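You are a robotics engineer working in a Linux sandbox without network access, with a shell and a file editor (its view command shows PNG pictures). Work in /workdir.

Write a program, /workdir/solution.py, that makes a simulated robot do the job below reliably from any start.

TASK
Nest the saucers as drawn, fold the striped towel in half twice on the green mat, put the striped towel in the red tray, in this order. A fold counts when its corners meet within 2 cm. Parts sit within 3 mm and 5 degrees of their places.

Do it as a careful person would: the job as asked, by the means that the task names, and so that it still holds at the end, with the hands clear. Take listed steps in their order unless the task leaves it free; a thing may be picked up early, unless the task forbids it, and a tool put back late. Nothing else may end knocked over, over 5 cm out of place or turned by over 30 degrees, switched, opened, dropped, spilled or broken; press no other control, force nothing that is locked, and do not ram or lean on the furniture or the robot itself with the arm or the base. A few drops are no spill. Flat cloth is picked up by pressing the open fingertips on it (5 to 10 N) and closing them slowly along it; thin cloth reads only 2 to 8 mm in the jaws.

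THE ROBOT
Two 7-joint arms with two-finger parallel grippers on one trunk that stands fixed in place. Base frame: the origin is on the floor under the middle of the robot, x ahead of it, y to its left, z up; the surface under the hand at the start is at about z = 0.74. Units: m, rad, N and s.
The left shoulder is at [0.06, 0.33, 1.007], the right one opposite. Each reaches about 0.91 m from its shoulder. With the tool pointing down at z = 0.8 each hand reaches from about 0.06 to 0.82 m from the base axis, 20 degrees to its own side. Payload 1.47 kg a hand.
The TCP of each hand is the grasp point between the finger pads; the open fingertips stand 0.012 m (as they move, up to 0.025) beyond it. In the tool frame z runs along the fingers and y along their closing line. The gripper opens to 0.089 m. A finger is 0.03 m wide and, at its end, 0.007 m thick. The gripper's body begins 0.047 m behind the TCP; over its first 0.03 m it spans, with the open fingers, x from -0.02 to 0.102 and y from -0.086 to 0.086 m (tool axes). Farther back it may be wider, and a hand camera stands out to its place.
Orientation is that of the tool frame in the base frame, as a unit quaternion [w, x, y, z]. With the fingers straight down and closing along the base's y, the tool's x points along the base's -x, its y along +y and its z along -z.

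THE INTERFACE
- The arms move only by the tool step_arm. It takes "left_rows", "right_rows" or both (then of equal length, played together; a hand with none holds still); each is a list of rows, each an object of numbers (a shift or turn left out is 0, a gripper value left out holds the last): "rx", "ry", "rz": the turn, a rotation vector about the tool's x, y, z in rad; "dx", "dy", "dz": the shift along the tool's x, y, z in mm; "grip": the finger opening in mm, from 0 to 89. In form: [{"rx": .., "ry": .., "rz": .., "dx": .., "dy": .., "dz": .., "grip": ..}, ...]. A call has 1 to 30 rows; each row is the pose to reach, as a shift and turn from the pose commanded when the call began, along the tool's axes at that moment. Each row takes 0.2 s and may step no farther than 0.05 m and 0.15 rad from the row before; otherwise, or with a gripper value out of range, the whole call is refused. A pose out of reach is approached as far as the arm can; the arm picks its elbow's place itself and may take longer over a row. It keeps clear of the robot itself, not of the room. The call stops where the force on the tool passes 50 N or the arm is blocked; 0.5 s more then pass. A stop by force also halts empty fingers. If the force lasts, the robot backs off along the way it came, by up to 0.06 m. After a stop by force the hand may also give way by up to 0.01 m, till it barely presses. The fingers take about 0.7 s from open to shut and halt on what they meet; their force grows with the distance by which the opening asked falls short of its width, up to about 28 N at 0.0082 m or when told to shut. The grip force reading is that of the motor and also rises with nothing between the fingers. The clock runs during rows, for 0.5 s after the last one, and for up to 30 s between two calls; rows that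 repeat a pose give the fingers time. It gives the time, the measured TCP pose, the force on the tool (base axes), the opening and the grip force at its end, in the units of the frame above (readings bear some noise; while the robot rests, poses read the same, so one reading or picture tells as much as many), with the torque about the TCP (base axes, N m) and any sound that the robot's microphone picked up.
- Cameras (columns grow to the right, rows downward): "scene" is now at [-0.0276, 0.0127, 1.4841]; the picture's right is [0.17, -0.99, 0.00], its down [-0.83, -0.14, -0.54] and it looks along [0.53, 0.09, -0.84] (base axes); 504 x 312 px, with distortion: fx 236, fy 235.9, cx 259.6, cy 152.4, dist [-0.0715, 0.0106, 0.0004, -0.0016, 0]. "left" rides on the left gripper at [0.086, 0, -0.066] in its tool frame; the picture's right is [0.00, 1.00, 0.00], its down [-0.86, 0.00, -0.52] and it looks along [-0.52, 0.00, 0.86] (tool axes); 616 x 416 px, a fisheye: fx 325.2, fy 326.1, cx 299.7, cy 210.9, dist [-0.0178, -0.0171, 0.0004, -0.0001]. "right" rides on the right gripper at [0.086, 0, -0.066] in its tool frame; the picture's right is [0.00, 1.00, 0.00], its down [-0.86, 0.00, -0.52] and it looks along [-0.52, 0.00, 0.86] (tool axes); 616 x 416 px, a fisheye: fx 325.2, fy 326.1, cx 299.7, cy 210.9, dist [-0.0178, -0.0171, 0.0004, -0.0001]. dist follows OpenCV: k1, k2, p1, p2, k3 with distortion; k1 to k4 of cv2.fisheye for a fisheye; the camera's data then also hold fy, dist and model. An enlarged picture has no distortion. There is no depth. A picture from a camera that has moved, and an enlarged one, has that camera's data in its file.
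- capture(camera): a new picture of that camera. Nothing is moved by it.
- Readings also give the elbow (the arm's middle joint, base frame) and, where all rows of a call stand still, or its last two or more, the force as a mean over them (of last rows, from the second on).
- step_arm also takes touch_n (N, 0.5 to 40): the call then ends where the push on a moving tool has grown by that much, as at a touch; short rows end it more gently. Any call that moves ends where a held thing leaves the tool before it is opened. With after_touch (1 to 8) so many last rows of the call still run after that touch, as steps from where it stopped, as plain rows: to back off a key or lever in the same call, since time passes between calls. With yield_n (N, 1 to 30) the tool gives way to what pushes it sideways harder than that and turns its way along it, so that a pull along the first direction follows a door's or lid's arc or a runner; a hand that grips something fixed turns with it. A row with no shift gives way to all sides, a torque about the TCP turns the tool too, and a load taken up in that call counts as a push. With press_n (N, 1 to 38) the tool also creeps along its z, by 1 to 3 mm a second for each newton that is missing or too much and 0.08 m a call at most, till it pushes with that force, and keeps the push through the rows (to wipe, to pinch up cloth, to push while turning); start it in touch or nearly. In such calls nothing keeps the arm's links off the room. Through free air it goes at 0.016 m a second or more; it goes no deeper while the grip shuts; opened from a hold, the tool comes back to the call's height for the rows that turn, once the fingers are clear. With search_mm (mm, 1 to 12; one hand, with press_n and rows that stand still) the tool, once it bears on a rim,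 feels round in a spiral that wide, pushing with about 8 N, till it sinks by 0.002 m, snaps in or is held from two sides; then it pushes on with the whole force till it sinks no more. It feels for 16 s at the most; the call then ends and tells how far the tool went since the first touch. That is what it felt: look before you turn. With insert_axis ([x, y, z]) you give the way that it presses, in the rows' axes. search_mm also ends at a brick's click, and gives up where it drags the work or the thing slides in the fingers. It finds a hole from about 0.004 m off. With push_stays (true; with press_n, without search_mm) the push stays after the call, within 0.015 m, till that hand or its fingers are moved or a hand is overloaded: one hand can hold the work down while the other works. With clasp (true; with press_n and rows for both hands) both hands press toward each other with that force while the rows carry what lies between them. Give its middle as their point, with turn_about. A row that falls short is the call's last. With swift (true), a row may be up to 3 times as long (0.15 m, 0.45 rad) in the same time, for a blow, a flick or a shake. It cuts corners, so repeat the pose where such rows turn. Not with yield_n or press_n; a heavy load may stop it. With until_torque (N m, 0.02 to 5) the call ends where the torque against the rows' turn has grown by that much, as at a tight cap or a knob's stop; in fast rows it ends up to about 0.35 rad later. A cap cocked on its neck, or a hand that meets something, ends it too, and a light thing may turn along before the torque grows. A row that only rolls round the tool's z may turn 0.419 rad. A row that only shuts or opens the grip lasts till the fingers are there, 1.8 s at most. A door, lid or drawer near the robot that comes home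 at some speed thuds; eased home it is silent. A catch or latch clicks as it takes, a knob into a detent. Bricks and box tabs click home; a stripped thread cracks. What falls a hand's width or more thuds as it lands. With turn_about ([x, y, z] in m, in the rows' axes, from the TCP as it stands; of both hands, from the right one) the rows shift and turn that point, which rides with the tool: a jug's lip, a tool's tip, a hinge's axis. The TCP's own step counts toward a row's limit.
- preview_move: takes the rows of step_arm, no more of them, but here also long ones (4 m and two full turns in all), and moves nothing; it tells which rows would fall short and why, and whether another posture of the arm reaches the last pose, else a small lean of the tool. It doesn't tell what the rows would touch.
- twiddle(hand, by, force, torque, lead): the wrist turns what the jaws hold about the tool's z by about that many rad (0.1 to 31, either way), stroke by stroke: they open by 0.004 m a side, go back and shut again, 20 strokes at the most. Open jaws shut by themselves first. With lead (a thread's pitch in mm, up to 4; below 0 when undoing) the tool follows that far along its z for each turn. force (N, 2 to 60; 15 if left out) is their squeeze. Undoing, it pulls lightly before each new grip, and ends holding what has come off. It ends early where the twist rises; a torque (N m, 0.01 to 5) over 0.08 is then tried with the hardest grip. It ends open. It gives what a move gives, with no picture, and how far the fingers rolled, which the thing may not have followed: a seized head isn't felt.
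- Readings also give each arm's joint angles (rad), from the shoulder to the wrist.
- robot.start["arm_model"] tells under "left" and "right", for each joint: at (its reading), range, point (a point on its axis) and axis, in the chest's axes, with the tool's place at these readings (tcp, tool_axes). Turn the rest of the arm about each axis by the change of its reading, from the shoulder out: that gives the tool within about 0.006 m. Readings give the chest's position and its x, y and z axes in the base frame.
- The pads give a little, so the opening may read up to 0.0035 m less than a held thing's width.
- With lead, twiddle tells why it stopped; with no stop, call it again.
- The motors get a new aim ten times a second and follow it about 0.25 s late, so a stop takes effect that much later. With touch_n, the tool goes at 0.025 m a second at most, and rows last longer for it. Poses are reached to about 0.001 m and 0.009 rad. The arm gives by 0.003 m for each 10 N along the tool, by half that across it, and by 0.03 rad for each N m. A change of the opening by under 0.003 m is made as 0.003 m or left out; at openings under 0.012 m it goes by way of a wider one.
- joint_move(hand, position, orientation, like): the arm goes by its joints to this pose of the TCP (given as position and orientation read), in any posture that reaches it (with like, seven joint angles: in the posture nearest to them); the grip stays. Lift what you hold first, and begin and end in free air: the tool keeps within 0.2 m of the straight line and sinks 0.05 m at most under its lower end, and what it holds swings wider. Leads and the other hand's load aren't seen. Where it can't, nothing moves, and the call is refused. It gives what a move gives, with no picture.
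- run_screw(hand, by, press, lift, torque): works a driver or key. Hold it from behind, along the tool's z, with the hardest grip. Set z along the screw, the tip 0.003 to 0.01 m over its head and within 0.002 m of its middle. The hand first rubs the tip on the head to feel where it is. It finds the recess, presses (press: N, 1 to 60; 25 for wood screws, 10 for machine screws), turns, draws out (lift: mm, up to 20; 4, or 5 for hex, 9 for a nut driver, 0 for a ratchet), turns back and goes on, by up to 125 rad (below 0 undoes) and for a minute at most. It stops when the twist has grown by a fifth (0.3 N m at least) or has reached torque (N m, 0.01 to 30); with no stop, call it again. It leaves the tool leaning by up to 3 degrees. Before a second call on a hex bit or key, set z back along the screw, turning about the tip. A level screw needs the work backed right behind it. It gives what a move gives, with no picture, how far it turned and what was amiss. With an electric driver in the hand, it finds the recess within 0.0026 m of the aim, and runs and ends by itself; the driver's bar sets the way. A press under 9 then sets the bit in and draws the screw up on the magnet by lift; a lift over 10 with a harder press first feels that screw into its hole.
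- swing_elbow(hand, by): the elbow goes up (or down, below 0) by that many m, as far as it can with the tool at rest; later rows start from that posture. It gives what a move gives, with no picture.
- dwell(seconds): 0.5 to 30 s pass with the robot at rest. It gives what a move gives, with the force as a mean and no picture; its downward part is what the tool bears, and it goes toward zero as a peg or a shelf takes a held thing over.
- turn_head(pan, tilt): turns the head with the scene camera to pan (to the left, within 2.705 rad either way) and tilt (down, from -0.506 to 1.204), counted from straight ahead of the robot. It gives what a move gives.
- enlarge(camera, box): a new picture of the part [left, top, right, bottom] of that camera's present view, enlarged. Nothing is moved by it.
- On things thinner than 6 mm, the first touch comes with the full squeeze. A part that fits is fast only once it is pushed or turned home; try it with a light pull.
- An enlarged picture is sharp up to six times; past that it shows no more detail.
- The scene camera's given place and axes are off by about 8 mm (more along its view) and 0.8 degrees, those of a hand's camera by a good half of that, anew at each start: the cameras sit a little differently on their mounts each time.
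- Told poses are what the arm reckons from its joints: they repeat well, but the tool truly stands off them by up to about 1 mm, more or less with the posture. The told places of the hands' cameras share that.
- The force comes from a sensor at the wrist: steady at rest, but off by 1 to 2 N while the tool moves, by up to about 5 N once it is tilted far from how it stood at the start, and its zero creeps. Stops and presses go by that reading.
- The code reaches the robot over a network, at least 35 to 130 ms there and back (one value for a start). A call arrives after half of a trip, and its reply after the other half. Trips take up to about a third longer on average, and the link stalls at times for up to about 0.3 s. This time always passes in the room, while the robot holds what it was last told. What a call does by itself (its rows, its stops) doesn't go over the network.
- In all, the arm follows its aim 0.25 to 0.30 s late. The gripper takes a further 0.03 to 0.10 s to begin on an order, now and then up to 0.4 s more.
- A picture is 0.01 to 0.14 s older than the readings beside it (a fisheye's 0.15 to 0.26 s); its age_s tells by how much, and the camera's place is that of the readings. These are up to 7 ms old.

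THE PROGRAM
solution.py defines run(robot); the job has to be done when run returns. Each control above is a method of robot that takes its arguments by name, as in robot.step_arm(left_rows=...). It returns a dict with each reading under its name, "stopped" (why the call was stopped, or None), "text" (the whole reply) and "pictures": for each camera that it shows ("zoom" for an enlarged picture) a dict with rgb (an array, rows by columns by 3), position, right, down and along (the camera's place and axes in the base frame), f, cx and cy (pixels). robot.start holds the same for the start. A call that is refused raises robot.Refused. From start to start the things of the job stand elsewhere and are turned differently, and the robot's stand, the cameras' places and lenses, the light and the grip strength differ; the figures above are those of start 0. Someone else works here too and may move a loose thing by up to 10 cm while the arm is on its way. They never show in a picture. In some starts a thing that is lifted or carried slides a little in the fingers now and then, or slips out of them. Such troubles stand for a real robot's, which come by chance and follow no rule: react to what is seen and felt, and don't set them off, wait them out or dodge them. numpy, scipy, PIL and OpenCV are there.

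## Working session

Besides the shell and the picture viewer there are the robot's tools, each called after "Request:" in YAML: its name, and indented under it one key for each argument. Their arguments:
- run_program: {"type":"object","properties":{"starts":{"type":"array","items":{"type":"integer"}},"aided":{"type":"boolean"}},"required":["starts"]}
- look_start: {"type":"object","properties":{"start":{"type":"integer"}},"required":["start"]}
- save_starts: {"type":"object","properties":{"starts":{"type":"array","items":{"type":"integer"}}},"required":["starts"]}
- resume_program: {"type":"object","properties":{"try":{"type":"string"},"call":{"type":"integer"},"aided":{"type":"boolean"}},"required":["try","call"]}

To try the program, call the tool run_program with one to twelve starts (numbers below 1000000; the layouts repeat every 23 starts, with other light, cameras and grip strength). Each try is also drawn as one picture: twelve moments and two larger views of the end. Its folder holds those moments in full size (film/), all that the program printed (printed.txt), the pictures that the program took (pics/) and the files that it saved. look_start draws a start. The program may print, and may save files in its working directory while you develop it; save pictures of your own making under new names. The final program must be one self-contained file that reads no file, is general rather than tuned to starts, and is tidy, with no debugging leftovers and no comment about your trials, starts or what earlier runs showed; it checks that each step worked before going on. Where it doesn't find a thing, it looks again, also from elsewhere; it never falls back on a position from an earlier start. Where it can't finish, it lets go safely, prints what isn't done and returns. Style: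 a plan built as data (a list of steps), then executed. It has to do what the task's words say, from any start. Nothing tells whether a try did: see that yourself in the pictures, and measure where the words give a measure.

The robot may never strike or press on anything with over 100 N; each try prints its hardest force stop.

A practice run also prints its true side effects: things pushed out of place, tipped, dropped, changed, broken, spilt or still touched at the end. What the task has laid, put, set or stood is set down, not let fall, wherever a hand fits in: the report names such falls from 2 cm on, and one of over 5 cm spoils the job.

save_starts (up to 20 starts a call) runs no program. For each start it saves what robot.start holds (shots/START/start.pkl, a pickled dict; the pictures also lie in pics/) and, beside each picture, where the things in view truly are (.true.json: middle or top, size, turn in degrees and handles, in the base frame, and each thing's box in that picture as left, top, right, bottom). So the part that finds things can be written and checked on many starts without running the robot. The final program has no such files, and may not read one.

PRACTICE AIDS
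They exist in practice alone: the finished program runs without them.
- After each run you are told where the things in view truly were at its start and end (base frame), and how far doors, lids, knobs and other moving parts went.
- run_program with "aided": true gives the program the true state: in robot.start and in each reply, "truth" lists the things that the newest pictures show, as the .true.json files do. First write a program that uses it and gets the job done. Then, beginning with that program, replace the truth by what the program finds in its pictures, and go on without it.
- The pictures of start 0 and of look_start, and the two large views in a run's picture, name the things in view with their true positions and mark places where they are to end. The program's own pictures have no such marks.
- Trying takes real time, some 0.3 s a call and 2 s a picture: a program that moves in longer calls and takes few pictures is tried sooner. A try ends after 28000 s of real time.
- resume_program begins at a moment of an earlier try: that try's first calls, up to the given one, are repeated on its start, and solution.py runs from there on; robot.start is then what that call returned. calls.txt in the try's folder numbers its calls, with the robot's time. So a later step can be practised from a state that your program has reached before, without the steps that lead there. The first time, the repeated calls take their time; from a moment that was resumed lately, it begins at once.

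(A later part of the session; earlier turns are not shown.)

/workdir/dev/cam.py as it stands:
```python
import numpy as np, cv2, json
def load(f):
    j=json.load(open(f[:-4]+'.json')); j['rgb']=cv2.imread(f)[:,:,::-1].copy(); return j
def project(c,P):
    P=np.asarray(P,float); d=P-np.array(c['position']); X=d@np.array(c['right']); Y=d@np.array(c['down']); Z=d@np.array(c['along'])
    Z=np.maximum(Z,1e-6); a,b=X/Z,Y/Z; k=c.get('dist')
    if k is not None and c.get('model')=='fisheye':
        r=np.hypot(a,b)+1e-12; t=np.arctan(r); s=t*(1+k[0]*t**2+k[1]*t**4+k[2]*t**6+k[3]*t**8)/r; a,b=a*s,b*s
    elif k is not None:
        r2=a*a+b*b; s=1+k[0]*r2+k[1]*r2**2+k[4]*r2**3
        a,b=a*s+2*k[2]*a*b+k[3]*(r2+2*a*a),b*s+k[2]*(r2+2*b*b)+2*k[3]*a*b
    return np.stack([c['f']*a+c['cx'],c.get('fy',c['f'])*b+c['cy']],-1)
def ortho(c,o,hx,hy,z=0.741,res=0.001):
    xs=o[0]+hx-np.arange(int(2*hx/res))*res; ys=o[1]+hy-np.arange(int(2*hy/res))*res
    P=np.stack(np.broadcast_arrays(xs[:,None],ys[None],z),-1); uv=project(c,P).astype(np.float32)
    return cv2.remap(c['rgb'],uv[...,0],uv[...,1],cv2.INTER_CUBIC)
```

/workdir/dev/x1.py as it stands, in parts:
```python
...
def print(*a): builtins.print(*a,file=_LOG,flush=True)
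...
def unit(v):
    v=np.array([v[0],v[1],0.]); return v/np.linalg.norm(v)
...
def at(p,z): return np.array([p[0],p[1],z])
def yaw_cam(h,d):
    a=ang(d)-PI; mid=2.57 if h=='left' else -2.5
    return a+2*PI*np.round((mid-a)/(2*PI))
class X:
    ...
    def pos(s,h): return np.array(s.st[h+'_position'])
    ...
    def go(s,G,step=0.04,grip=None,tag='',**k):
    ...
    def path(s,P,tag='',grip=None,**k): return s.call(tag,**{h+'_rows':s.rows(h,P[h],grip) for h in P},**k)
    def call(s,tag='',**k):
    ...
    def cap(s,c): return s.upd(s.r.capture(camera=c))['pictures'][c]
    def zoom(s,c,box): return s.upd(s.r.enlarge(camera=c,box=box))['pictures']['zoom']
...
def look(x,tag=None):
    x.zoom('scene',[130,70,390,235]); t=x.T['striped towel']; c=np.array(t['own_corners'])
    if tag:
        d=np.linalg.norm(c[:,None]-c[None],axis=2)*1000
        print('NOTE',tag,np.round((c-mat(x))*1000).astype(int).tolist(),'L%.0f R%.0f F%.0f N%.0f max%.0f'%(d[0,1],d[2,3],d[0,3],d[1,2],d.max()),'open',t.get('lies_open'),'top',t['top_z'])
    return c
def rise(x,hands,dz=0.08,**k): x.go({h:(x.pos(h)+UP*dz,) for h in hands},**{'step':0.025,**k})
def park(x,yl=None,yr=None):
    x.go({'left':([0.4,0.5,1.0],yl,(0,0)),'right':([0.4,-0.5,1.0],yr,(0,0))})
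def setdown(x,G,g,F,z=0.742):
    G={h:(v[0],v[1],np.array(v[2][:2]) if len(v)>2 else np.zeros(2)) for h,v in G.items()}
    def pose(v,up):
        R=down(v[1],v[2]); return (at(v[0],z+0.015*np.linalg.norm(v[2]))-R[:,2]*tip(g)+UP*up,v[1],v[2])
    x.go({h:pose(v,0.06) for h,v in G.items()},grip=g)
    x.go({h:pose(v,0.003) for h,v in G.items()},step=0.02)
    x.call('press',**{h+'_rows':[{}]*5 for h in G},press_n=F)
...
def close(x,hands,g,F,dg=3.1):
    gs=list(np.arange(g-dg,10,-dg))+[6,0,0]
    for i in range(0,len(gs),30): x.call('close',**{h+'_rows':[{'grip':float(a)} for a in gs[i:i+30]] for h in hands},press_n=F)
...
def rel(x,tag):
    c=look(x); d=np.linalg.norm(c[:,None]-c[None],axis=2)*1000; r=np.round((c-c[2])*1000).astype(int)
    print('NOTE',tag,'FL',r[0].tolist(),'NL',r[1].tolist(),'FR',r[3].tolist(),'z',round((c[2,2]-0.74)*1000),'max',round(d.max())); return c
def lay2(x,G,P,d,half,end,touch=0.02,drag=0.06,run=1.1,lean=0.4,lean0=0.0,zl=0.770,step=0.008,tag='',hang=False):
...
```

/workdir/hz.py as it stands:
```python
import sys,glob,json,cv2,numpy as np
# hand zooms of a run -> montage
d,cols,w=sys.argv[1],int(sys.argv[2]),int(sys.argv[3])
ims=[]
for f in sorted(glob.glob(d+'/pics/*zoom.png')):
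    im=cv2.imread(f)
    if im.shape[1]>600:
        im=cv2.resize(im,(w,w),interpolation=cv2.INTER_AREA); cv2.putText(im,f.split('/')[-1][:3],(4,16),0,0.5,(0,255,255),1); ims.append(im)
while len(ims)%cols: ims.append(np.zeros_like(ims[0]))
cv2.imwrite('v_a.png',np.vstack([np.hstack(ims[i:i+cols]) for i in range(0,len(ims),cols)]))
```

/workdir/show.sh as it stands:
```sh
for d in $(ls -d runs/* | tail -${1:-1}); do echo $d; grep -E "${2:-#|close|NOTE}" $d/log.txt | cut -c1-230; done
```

Request:
resume_program:
  try: "027_start6"
  call: 43
  aided: true

```text
start 6: the program ran to its end; ended at 105 s after 41 calls; force stops 0; side effects: brush towel is still touched; picture: runs/029_start6/film.png
truly, at the start (base frame, m): blue mixing saucer middle [0.29, -0.413, 0.753], turned 78.0 degrees; green mixing saucer middle [0.463, -0.311, 0.755], turned -106.0 degrees; yellow mixing saucer middle [0.37, -0.28, 0.755], turned -143.0 degrees; orange mixing saucer middle [0.528, -0.409, 0.754], turned 123.0 degrees; red mixing saucer middle [0.392, -0.403, 0.755], turned 78.0 degrees; saucer lid middle [0.248, -0.294, 0.76], turned 140.0 degrees; striped towel middle [0.306, 0.424, 0.728], its own corners [[0.482, 0.558, 0.664], [0.184, 0.556, 0.632], [0.178, 0.246, 0.684], [0.431, 0.212, 0.744]], 78% lying open; green mat top [0.425, 0.05, 0.74], turned -90.0 degrees; linen tray top [0.625, 0.425, 0.744], turned -90.0 degrees; saucer board middle [0.425, -0.305, 0.743], turned -90.0 degrees; saucer stand middle [0.555, -0.257, 0.753], turned -90.0 degrees; red tray middle [0.625, 0.425, 0.752], turned -90.0 degrees
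truly, at the end (base frame, m): blue mixing saucer middle [0.29, -0.413, 0.753], turned 78.0 degrees; green mixing saucer middle [0.463, -0.311, 0.755], turned -106.0 degrees; yellow mixing saucer middle [0.37, -0.28, 0.755], turned -143.0 degrees; orange mixing saucer middle [0.528, -0.409, 0.754], turned 123.0 degrees; red mixing saucer middle [0.392, -0.403, 0.755], turned 78.0 degrees; saucer lid middle [0.248, -0.294, 0.76], turned 140.0 degrees; striped towel middle [0.411, 0.048, 0.838], its own corners [[0.422, 0.157, 0.777], [0.385, 0.146, 0.775], [0.41, 0.148, 0.764], [0.411, 0.147, 0.764]], 10% lying open; linen tray top [0.625, 0.425, 0.744], turned -90.0 degrees; saucer stand middle [0.555, -0.257, 0.753], turned -90.0 degrees; saucer board middle [0.425, -0.305, 0.743], turned -90.0 degrees; red tray middle [0.625, 0.425, 0.752], turned -90.0 degrees
```

```bash
cd /workdir; sh show.sh 1 "#|NOTE"; d=$(ls -d runs/* | tail -1); python3 hz.py $d 8 250
```

```text
runs/029_start6
NOTE (0, 0, 0) F -0.4 0.2 op 0.0028 0.002 FL [36, 16, 14] NL [-15, 2, 10] FR [24, 5, -1] z 25 max 53
NOTE (2, 0, 0) F -1.6 1.6 op 0.0028 0.002 FL [29, 15, 14] NL [-10, 2, 10] FR [8, -2, -1] z 26 max 41
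NOTE (4, 0, 0) F -1.9 2.1 op 0.0028 0.002 FL [30, 15, 15] NL [-10, 1, 10] FR [8, -2, -1] z 25 max 43
NOTE (6, 0, 0) F -3.7 3.3 op 0.0028 0.002 FL [29, 13, 16] NL [-9, 0, 10] FR [11, -3, 0] z 26 max 41
NOTE (2, 0.2, 0.2) F -1.8 1.8 op 0.0028 0.002 FL [27, 12, 14] NL [-1, -1, 10] FR [8, -4, 0] z 28 max 33
NOTE (2, -0.2, -0.2) F -1.1 1.1 op 0.0028 0.002 FL [22, 10, 20] NL [-24, -2, 18] FR [1, -4, 2] z 21 max 48
NOTE (-6, 0, 0) F 0.1 0.0 op 0.0028 0.002 FL [12, 8, 15] NL [-40, -5, 11] FR [1, -1, 1] z 24 max 54
NOTE (3, 0, 0) F -0.5 0.6 op 0.0028 0.002 FL [12, 9, 13] NL [-26, -2, 11] FR [1, -1, 0] z 24 max 40
```

View /workdir/v_a.png

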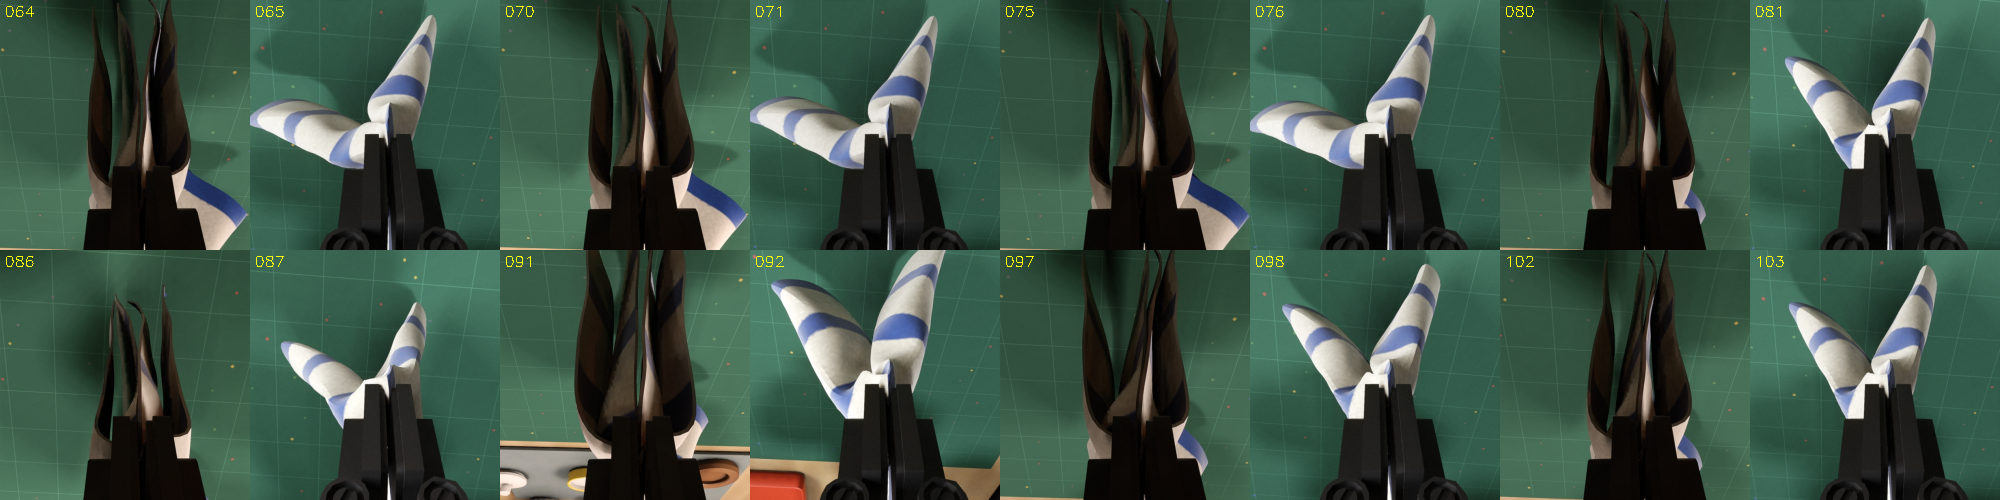

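```bash
cd /workdir; cat > dev/e22.py <<'E'
def run(robot):
    x=X(robot); x.cap('scene'); c=look(x); FL,NL,NR,FR=c
    e=unit(FL+FR-NL-NR); u=np.array([-e[1],e[0],0]); o=(FL+FR+NL+NR)/4
    v=dict(io=12,lo=0.1,ic=185,lc=0.0,g=44,gc=44,F=6,dg=3.1); v.update(V); print('NOTE',V)
    G={'left':(o-u*v['io']/1000,yaw_cam('left',u),-u*v['lo']),'right':(o-u*v['ic']/1000,yaw_cam('right',-u),u*v['lc'])}
    if not v['ic']: del G['right']
    if v['g']==v['gc'] or not v['ic']:
        setdown(x,G,v['g'],v['F'],0.743); close(x,G,v['g'],v['F'],v['dg'])
    else:
        x.call('g',left_rows=[{'grip':v['g']}]*2,right_rows=[{'grip':v['gc']}]*2)
        setdown(x,G,v['g'],v['F'],0.743,keep=True)
        n=int(max(v['g'],v['gc'])/v['dg'])
        x.call('close',**{h+'_rows':[{'grip':float(max(0,g-v['dg']*(i+1)) if g-v['dg']*(i+1)>6 else 0)} for i in range(n+1)] for h,g in (('left',v['g']),('right',v['gc']))},press_n=v['F'])
    x.go({h:(at(x.pos(h),0.81),) for h in G},step=0.01,grip=0)
    print('NOTE op',[x.st[h+'_opening'] for h in G]); P={h:x.pos(h) for h in G}
    x.go({h:(at(x.pos(h),0.92),) for h in G},step=0.012); rel(x,'hang')
    for h in HANDS: x.zoom(h,[170,100,430,330])
    lay2(x,G,P,e,0.15,0.17,touch=0.03,drag=0.07,run=1.05,lean=0.4,lean0=0.2,step=0.012,tag='+')
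    lay2(x,G,P,-e,0.15,0.02,touch=0.03,drag=0.07,run=1.05,lean=0.25,lean0=0.2,step=0.012,tag='-')
    x.call('open',**{h+'_rows':[{'grip':25}]*2 for h in G}); rise(x,G); park(x); rel(x,'free')
E
sed -i 's/def setdown(x,G,g,F,z=0.742):/def setdown(x,G,g,F,z=0.742,keep=False):/; s/for h,v in G.items()},grip=g)/for h,v in G.items()},grip=None if keep else g)/' dev/x1.py
cat > v.sh <<'E'
cd /workdir; (cat dev/x1.py dev/$1.py; echo "V=dict($2)") > solution.py
E
sh v.sh e22 "ic=150"
```

```text
(no output)
```

Request:
resume_program:
  try: "027_start6"
  call: 31
  aided: true

```text
start 6: the program ran to its end; ended at 106 s after 23 calls; force stops 0; side effects: none; picture: runs/030_start6/film.png
truly, at the start (base frame, m): blue mixing saucer middle [0.29, -0.413, 0.753], turned 78.0 degrees; green mixing saucer middle [0.463, -0.311, 0.755], turned -106.0 degrees; yellow mixing saucer middle [0.37, -0.28, 0.755], turned -143.0 degrees; orange mixing saucer middle [0.528, -0.409, 0.754], turned 123.0 degrees; red mixing saucer middle [0.392, -0.403, 0.755], turned 78.0 degrees; saucer lid middle [0.248, -0.294, 0.76], turned 140.0 degrees; striped towel middle [0.306, 0.424, 0.728], its own corners [[0.482, 0.558, 0.664], [0.184, 0.556, 0.632], [0.178, 0.246, 0.684], [0.431, 0.212, 0.744]], 78% lying open; green mat top [0.425, 0.05, 0.74], turned -90.0 degrees; linen tray top [0.625, 0.425, 0.744], turned -90.0 degrees; saucer board middle [0.425, -0.305, 0.743], turned -90.0 degrees; saucer stand middle [0.555, -0.257, 0.753], turned -90.0 degrees; red tray middle [0.625, 0.425, 0.752], turned -90.0 degrees
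truly, at the end (base frame, m): blue mixing saucer middle [0.29, -0.413, 0.753], turned 78.0 degrees; green mixing saucer middle [0.463, -0.311, 0.755], turned -106.0 degrees; yellow mixing saucer middle [0.37, -0.28, 0.755], turned -143.0 degrees; orange mixing saucer middle [0.528, -0.409, 0.754], turned 123.0 degrees; red mixing saucer middle [0.392, -0.403, 0.755], turned 78.0 degrees; saucer lid middle [0.248, -0.294, 0.76], turned 140.0 degrees; striped towel middle [0.468, 0.052, 0.745], its own corners [[0.511, 0.168, 0.744], [0.524, 0.152, 0.741], [0.559, 0.149, 0.741], [0.542, 0.151, 0.742]], 30% lying open; green mat top [0.425, 0.05, 0.74], turned -90.0 degrees; linen tray top [0.625, 0.425, 0.744], turned -90.0 degrees; saucer board middle [0.425, -0.305, 0.743], turned -90.0 degrees; red tray middle [0.625, 0.425, 0.752], turned -90.0 degrees; saucer stand middle [0.555, -0.257, 0.753], turned -90.0 degrees
```

```bash
sh /workdir/v.sh e22 "io=-7,lo=0.0,ic=160"
```

```text
(no output)
```

Request:
resume_program:
  try: "027_start6"
  call: 31
  aided: true

```text
start 6: the program ran to its end; ended at 111 s after 23 calls; force stops 0; side effects: none; picture: runs/031_start6/film.png
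truly, at the start (base frame, m): blue mixing saucer middle [0.29, -0.413, 0.753], turned 78.0 degrees; green mixing saucer middle [0.463, -0.311, 0.755], turned -106.0 degrees; yellow mixing saucer middle [0.37, -0.28, 0.755], turned -143.0 degrees; orange mixing saucer middle [0.528, -0.409, 0.754], turned 123.0 degrees; red mixing saucer middle [0.392, -0.403, 0.755], turned 78.0 degrees; saucer lid middle [0.248, -0.294, 0.76], turned 140.0 degrees; striped towel middle [0.306, 0.424, 0.728], its own corners [[0.482, 0.558, 0.664], [0.184, 0.556, 0.632], [0.178, 0.246, 0.684], [0.431, 0.212, 0.744]], 78% lying open; green mat top [0.425, 0.05, 0.74], turned -90.0 degrees; linen tray top [0.625, 0.425, 0.744], turned -90.0 degrees; saucer board middle [0.425, -0.305, 0.743], turned -90.0 degrees; saucer stand middle [0.555, -0.257, 0.753], turned -90.0 degrees; red tray middle [0.625, 0.425, 0.752], turned -90.0 degrees
truly, at the end (base frame, m): blue mixing saucer middle [0.29, -0.413, 0.753], turned 78.0 degrees; green mixing saucer middle [0.463, -0.311, 0.755], turned -106.0 degrees; yellow mixing saucer middle [0.37, -0.28, 0.755], turned -143.0 degrees; orange mixing saucer middle [0.528, -0.409, 0.754], turned 123.0 degrees; red mixing saucer middle [0.392, -0.403, 0.755], turned 78.0 degrees; saucer lid middle [0.248, -0.294, 0.76], turned 140.0 degrees; striped towel middle [0.49, 0.018, 0.747], its own corners [[0.521, 0.164, 0.744], [0.524, 0.151, 0.741], [0.468, 0.037, 0.741], [0.638, -0.017, 0.741]], 37% lying open; green mat top [0.425, 0.05, 0.74], turned -90.0 degrees; linen tray top [0.625, 0.425, 0.744], turned -90.0 degrees; saucer board middle [0.425, -0.305, 0.743], turned -90.0 degrees; red tray middle [0.625, 0.425, 0.752], turned -90.0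 degrees; saucer stand middle [0.555, -0.257, 0.753], turned -90.0 degrees
```

```bash
sh /workdir/v.sh e22 "io=28,lo=0.0,ic=170,g=58,gc=58,F=8"
```

```text
(no output)
```

Request:
resume_program:
  try: "027_start6"
  call: 31
  aided: true

```text
start 6: the program ran to its end; ended at 108 s after 23 calls; force stops 0; side effects: none; picture: runs/032_start6/film.png
truly, at the start (base frame, m): blue mixing saucer middle [0.29, -0.413, 0.753], turned 78.0 degrees; green mixing saucer middle [0.463, -0.311, 0.755], turned -106.0 degrees; yellow mixing saucer middle [0.37, -0.28, 0.755], turned -143.0 degrees; orange mixing saucer middle [0.528, -0.409, 0.754], turned 123.0 degrees; red mixing saucer middle [0.392, -0.403, 0.755], turned 78.0 degrees; saucer lid middle [0.248, -0.294, 0.76], turned 140.0 degrees; striped towel middle [0.306, 0.424, 0.728], its own corners [[0.482, 0.558, 0.664], [0.184, 0.556, 0.632], [0.178, 0.246, 0.684], [0.431, 0.212, 0.744]], 78% lying open; green mat top [0.425, 0.05, 0.74], turned -90.0 degrees; linen tray top [0.625, 0.425, 0.744], turned -90.0 degrees; saucer board middle [0.425, -0.305, 0.743], turned -90.0 degrees; saucer stand middle [0.555, -0.257, 0.753], turned -90.0 degrees; red tray middle [0.625, 0.425, 0.752], turned -90.0 degrees
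truly, at the end (base frame, m): blue mixing saucer middle [0.29, -0.413, 0.753], turned 78.0 degrees; green mixing saucer middle [0.463, -0.311, 0.755], turned -106.0 degrees; yellow mixing saucer middle [0.37, -0.28, 0.755], turned -143.0 degrees; orange mixing saucer middle [0.528, -0.409, 0.754], turned 123.0 degrees; red mixing saucer middle [0.392, -0.403, 0.755], turned 78.0 degrees; saucer lid middle [0.248, -0.294, 0.76], turned 140.0 degrees; striped towel middle [0.481, 0.015, 0.746], its own corners [[0.519, 0.155, 0.743], [0.494, 0.168, 0.742], [0.506, 0.01, 0.741], [0.584, -0.005, 0.741]], 35% lying open; green mat top [0.425, 0.05, 0.74], turned -90.0 degrees; linen tray top [0.625, 0.425, 0.744], turned -90.0 degrees; saucer board middle [0.425, -0.305, 0.743], turned -90.0 degrees; red tray middle [0.625, 0.425, 0.752], turned -90.0 degrees; saucer stand middle [0.555, -0.257, 0.753], turned -90.0 degrees
```

```bash
sh /workdir/v.sh e22 "io=12,lo=0.1,ic=205,lc=0.1,g=58,gc=58"
```

```text
(no output)
```

Request:
resume_program:
  try: "027_start6"
  call: 31
  aided: true

```text
start 6: the program ran to its end; ended at 118 s after 23 calls; force stops 0; side effects: none; picture: runs/033_start6/film.png
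truly, at the start (base frame, m): blue mixing saucer middle [0.29, -0.413, 0.753], turned 78.0 degrees; green mixing saucer middle [0.463, -0.311, 0.755], turned -106.0 degrees; yellow mixing saucer middle [0.37, -0.28, 0.755], turned -143.0 degrees; orange mixing saucer middle [0.528, -0.409, 0.754], turned 123.0 degrees; red mixing saucer middle [0.392, -0.403, 0.755], turned 78.0 degrees; saucer lid middle [0.248, -0.294, 0.76], turned 140.0 degrees; striped towel middle [0.306, 0.424, 0.728], its own corners [[0.482, 0.558, 0.664], [0.184, 0.556, 0.632], [0.178, 0.246, 0.684], [0.431, 0.212, 0.744]], 78% lying open; green mat top [0.425, 0.05, 0.74], turned -90.0 degrees; linen tray top [0.625, 0.425, 0.744], turned -90.0 degrees; saucer board middle [0.425, -0.305, 0.743], turned -90.0 degrees; saucer stand middle [0.555, -0.257, 0.753], turned -90.0 degrees; red tray middle [0.625, 0.425, 0.752], turned -90.0 degrees
truly, at the end (base frame, m): blue mixing saucer middle [0.29, -0.413, 0.753], turned 78.0 degrees; green mixing saucer middle [0.463, -0.311, 0.755], turned -106.0 degrees; yellow mixing saucer middle [0.37, -0.28, 0.755], turned -143.0 degrees; orange mixing saucer middle [0.528, -0.409, 0.754], turned 123.0 degrees; red mixing saucer middle [0.392, -0.403, 0.755], turned 78.0 degrees; saucer lid middle [0.248, -0.294, 0.76], turned 140.0 degrees; striped towel middle [0.454, 0.099, 0.749], its own corners [[0.501, 0.203, 0.741], [0.501, 0.168, 0.756], [0.272, 0.138, 0.742], [0.537, 0.159, 0.741]], 28% lying open; green mat top [0.425, 0.05, 0.74], turned -90.0 degrees; linen tray top [0.625, 0.425, 0.744], turned -90.0 degrees; saucer board middle [0.425, -0.305, 0.743], turned -90.0 degrees; red tray middle [0.625, 0.425, 0.752], turned -90.0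 degrees; saucer stand middle [0.555, -0.257, 0.753], turned -90.0 degrees
```

```bash
cd /workdir; sh show.sh 4 "#|NOTE"; cat > hz2.py <<'E'
import sys,glob,cv2,numpy as np
n,w=int(sys.argv[1]),int(sys.argv[2]); cols=[]
for d in sorted(glob.glob('runs/*'))[-n:]:
    fs=sorted(glob.glob(d+'/pics/*zoom.png')); ims=[cv2.imread(f) for f in fs]
    h=[i for i in ims if i.shape[1]>600][-2:]
    col=[cv2.resize((255*(i/255.)**0.6).astype(np.uint8),(w,w),interpolation=cv2.INTER_AREA) for i in h]
    col.append(cv2.resize(ims[-1][70:290,140:400],(w,int(w*220/260))))
    col=np.vstack(col); cv2.putText(col,d[5:],(4,16),0,0.5,(0,255,255),1); cols.append(col)
cv2.imwrite('v_a.png',np.hstack(cols))
E
python3 hz2.py 4 300
```

```text
runs/030_start6
NOTE {'ic': 150}
NOTE op [0.0028, 0.002]
NOTE hang FL [37, 6, 10] NL [0, -6, 9] FR [28, -1, 3] z 19 max 39
NOTE + laid FL [17, 5, -4] NL [7, -8, 1] FR [1, -5, -2] z 5 max 19
NOTE - laid FL [-48, 19, 3] NL [-34, 3, 0] FR [-16, 2, 1] z 1 max 52
NOTE free FL [-48, 19, 3] NL [-35, 3, 0] FR [-17, 2, 1] z 1 max 52
runs/031_start6
NOTE {'io': -7, 'lo': 0.0, 'ic': 160}
NOTE op [0.002, 0.002]
NOTE hang FL [100, 95, 21] NL [83, 83, 19] FR [215, -1, 0] z 1 max 215
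NOTE + laid FL [93, 114, 0] NL [89, 104, 1] FR [171, -24, 0] z 1 max 173
NOTE - laid FL [53, 127, 3] NL [56, 114, 0] FR [170, -55, 0] z 1 max 216
NOTE free FL [53, 127, 3] NL [56, 114, 0] FR [170, -54, 0] z 1 max 216
runs/032_start6
NOTE {'io': 28, 'lo': 0.0, 'ic': 170, 'g': 58, 'gc': 58, 'F': 8}
NOTE op [0.0104, 0.0104]
NOTE hang FL [33, 55, 26] NL [3, 45, 35] FR [76, -10, 0] z 1 max 98
NOTE + laid FL [77, 117, 0] NL [85, 130, 0] FR [110, 9, 0] z 1 max 155
NOTE - laid FL [13, 145, 2] NL [-12, 158, 1] FR [78, -15, 0] z 1 max 195
NOTE free FL [13, 145, 2] NL [-12, 158, 1] FR [78, -15, 0] z 1 max 195
runs/033_start6
NOTE {'io': 12, 'lo': 0.1, 'ic': 205, 'lc': 0.1, 'g': 58, 'gc': 58}
    #  stopped in row 3 (right hand): the held thing left the tool; the commanded pose is now the measured one
NOTE op [0.0112, 0.0]
NOTE hang FL [115, 9, 24] NL [113, 4, 32] FR [259, 19, 0] z 1 max 260
NOTE + laid FL [175, 56, 17] NL [169, 24, 18] FR [262, 20, 0] z 1 max 263
NOTE - laid FL [228, 63, -1] NL [228, 28, 12] FR [263, 21, -1] z 2 max 264
NOTE free FL [229, 65, -1] NL [229, 30, 14] FR [265, 21, -1] z 2 max 266
```

View /workdir/v_a.png

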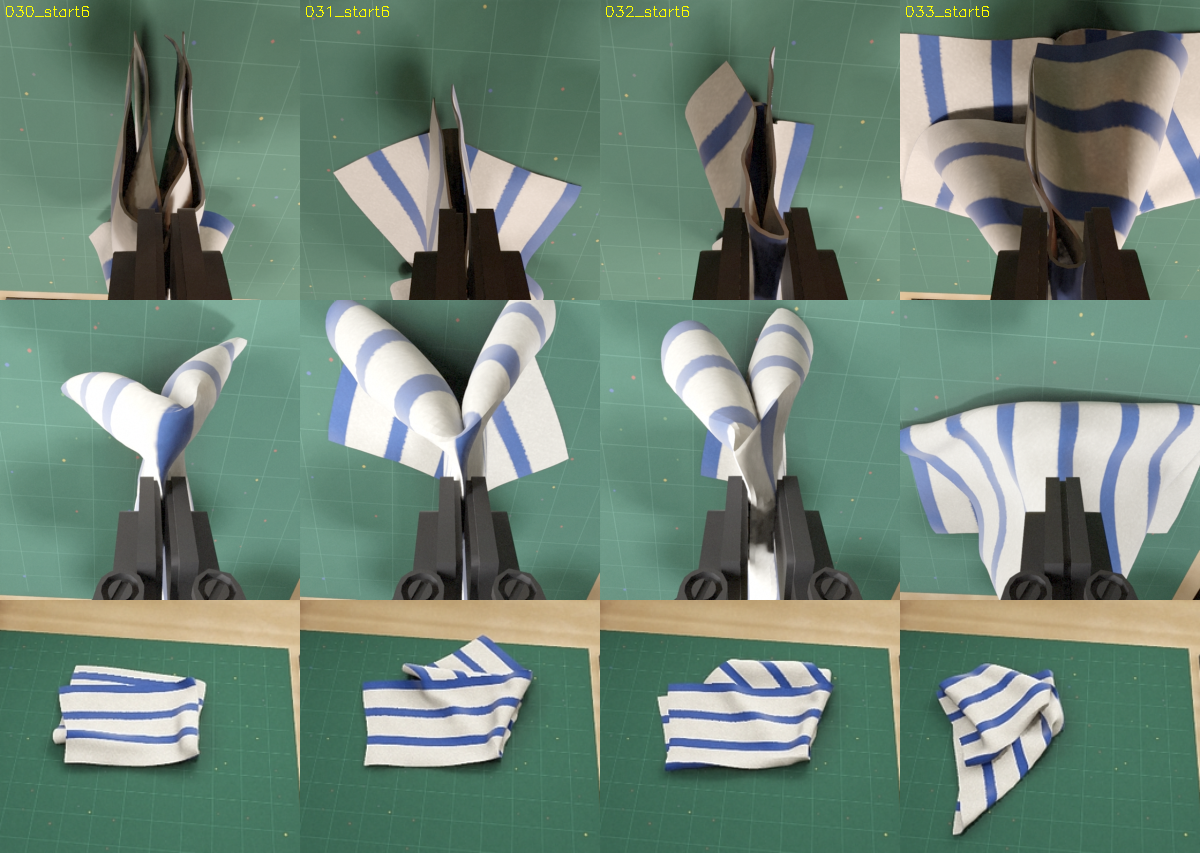

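```bash
cd /workdir; python3 - <<'E'
import sys; sys.path.insert(0,'dev')
from cam import *
c=load('runs/027_start6/pics/048_left.png')
C=np.array([[127, 112, 2], [-172, 85, 3], [-171, 82, 1], [125, 103, 1]])/1000+[0.425,0.05,0.74]
o=C.mean(0); e=C[0]+C[3]-C[1]-C[2]; e[2]=0; e/=np.linalg.norm(e); u=np.array([-e[1],e[0],0])
a=np.arange(-160,160,0.25)/1000; b=np.arange(40,-60,-0.25)/1000
P=o+a[None,:,None]*e+b[:,None,None]*u; P[...,2]=0.7425
uv=project(c,P).astype(np.float32); im=cv2.remap(c['rgb'],uv[...,0],uv[...,1],cv2.INTER_CUBIC)
im=(255*(im/255.)**0.6).astype(np.uint8)
for k in range(-20,21,10): cv2.line(im,(0,160-4*k),(im.shape[1],160-4*k),(255,0,0) if k==0 else (255,255,0),1)
cv2.line(im,(640,0),(640,400),(255,0,0),1)
cv2.imwrite('v_a.png',im[:,:,::-1])
E
sh v.sh e22 "io=-12,lo=-0.08,ic=185"
```

```text
(no output)
```

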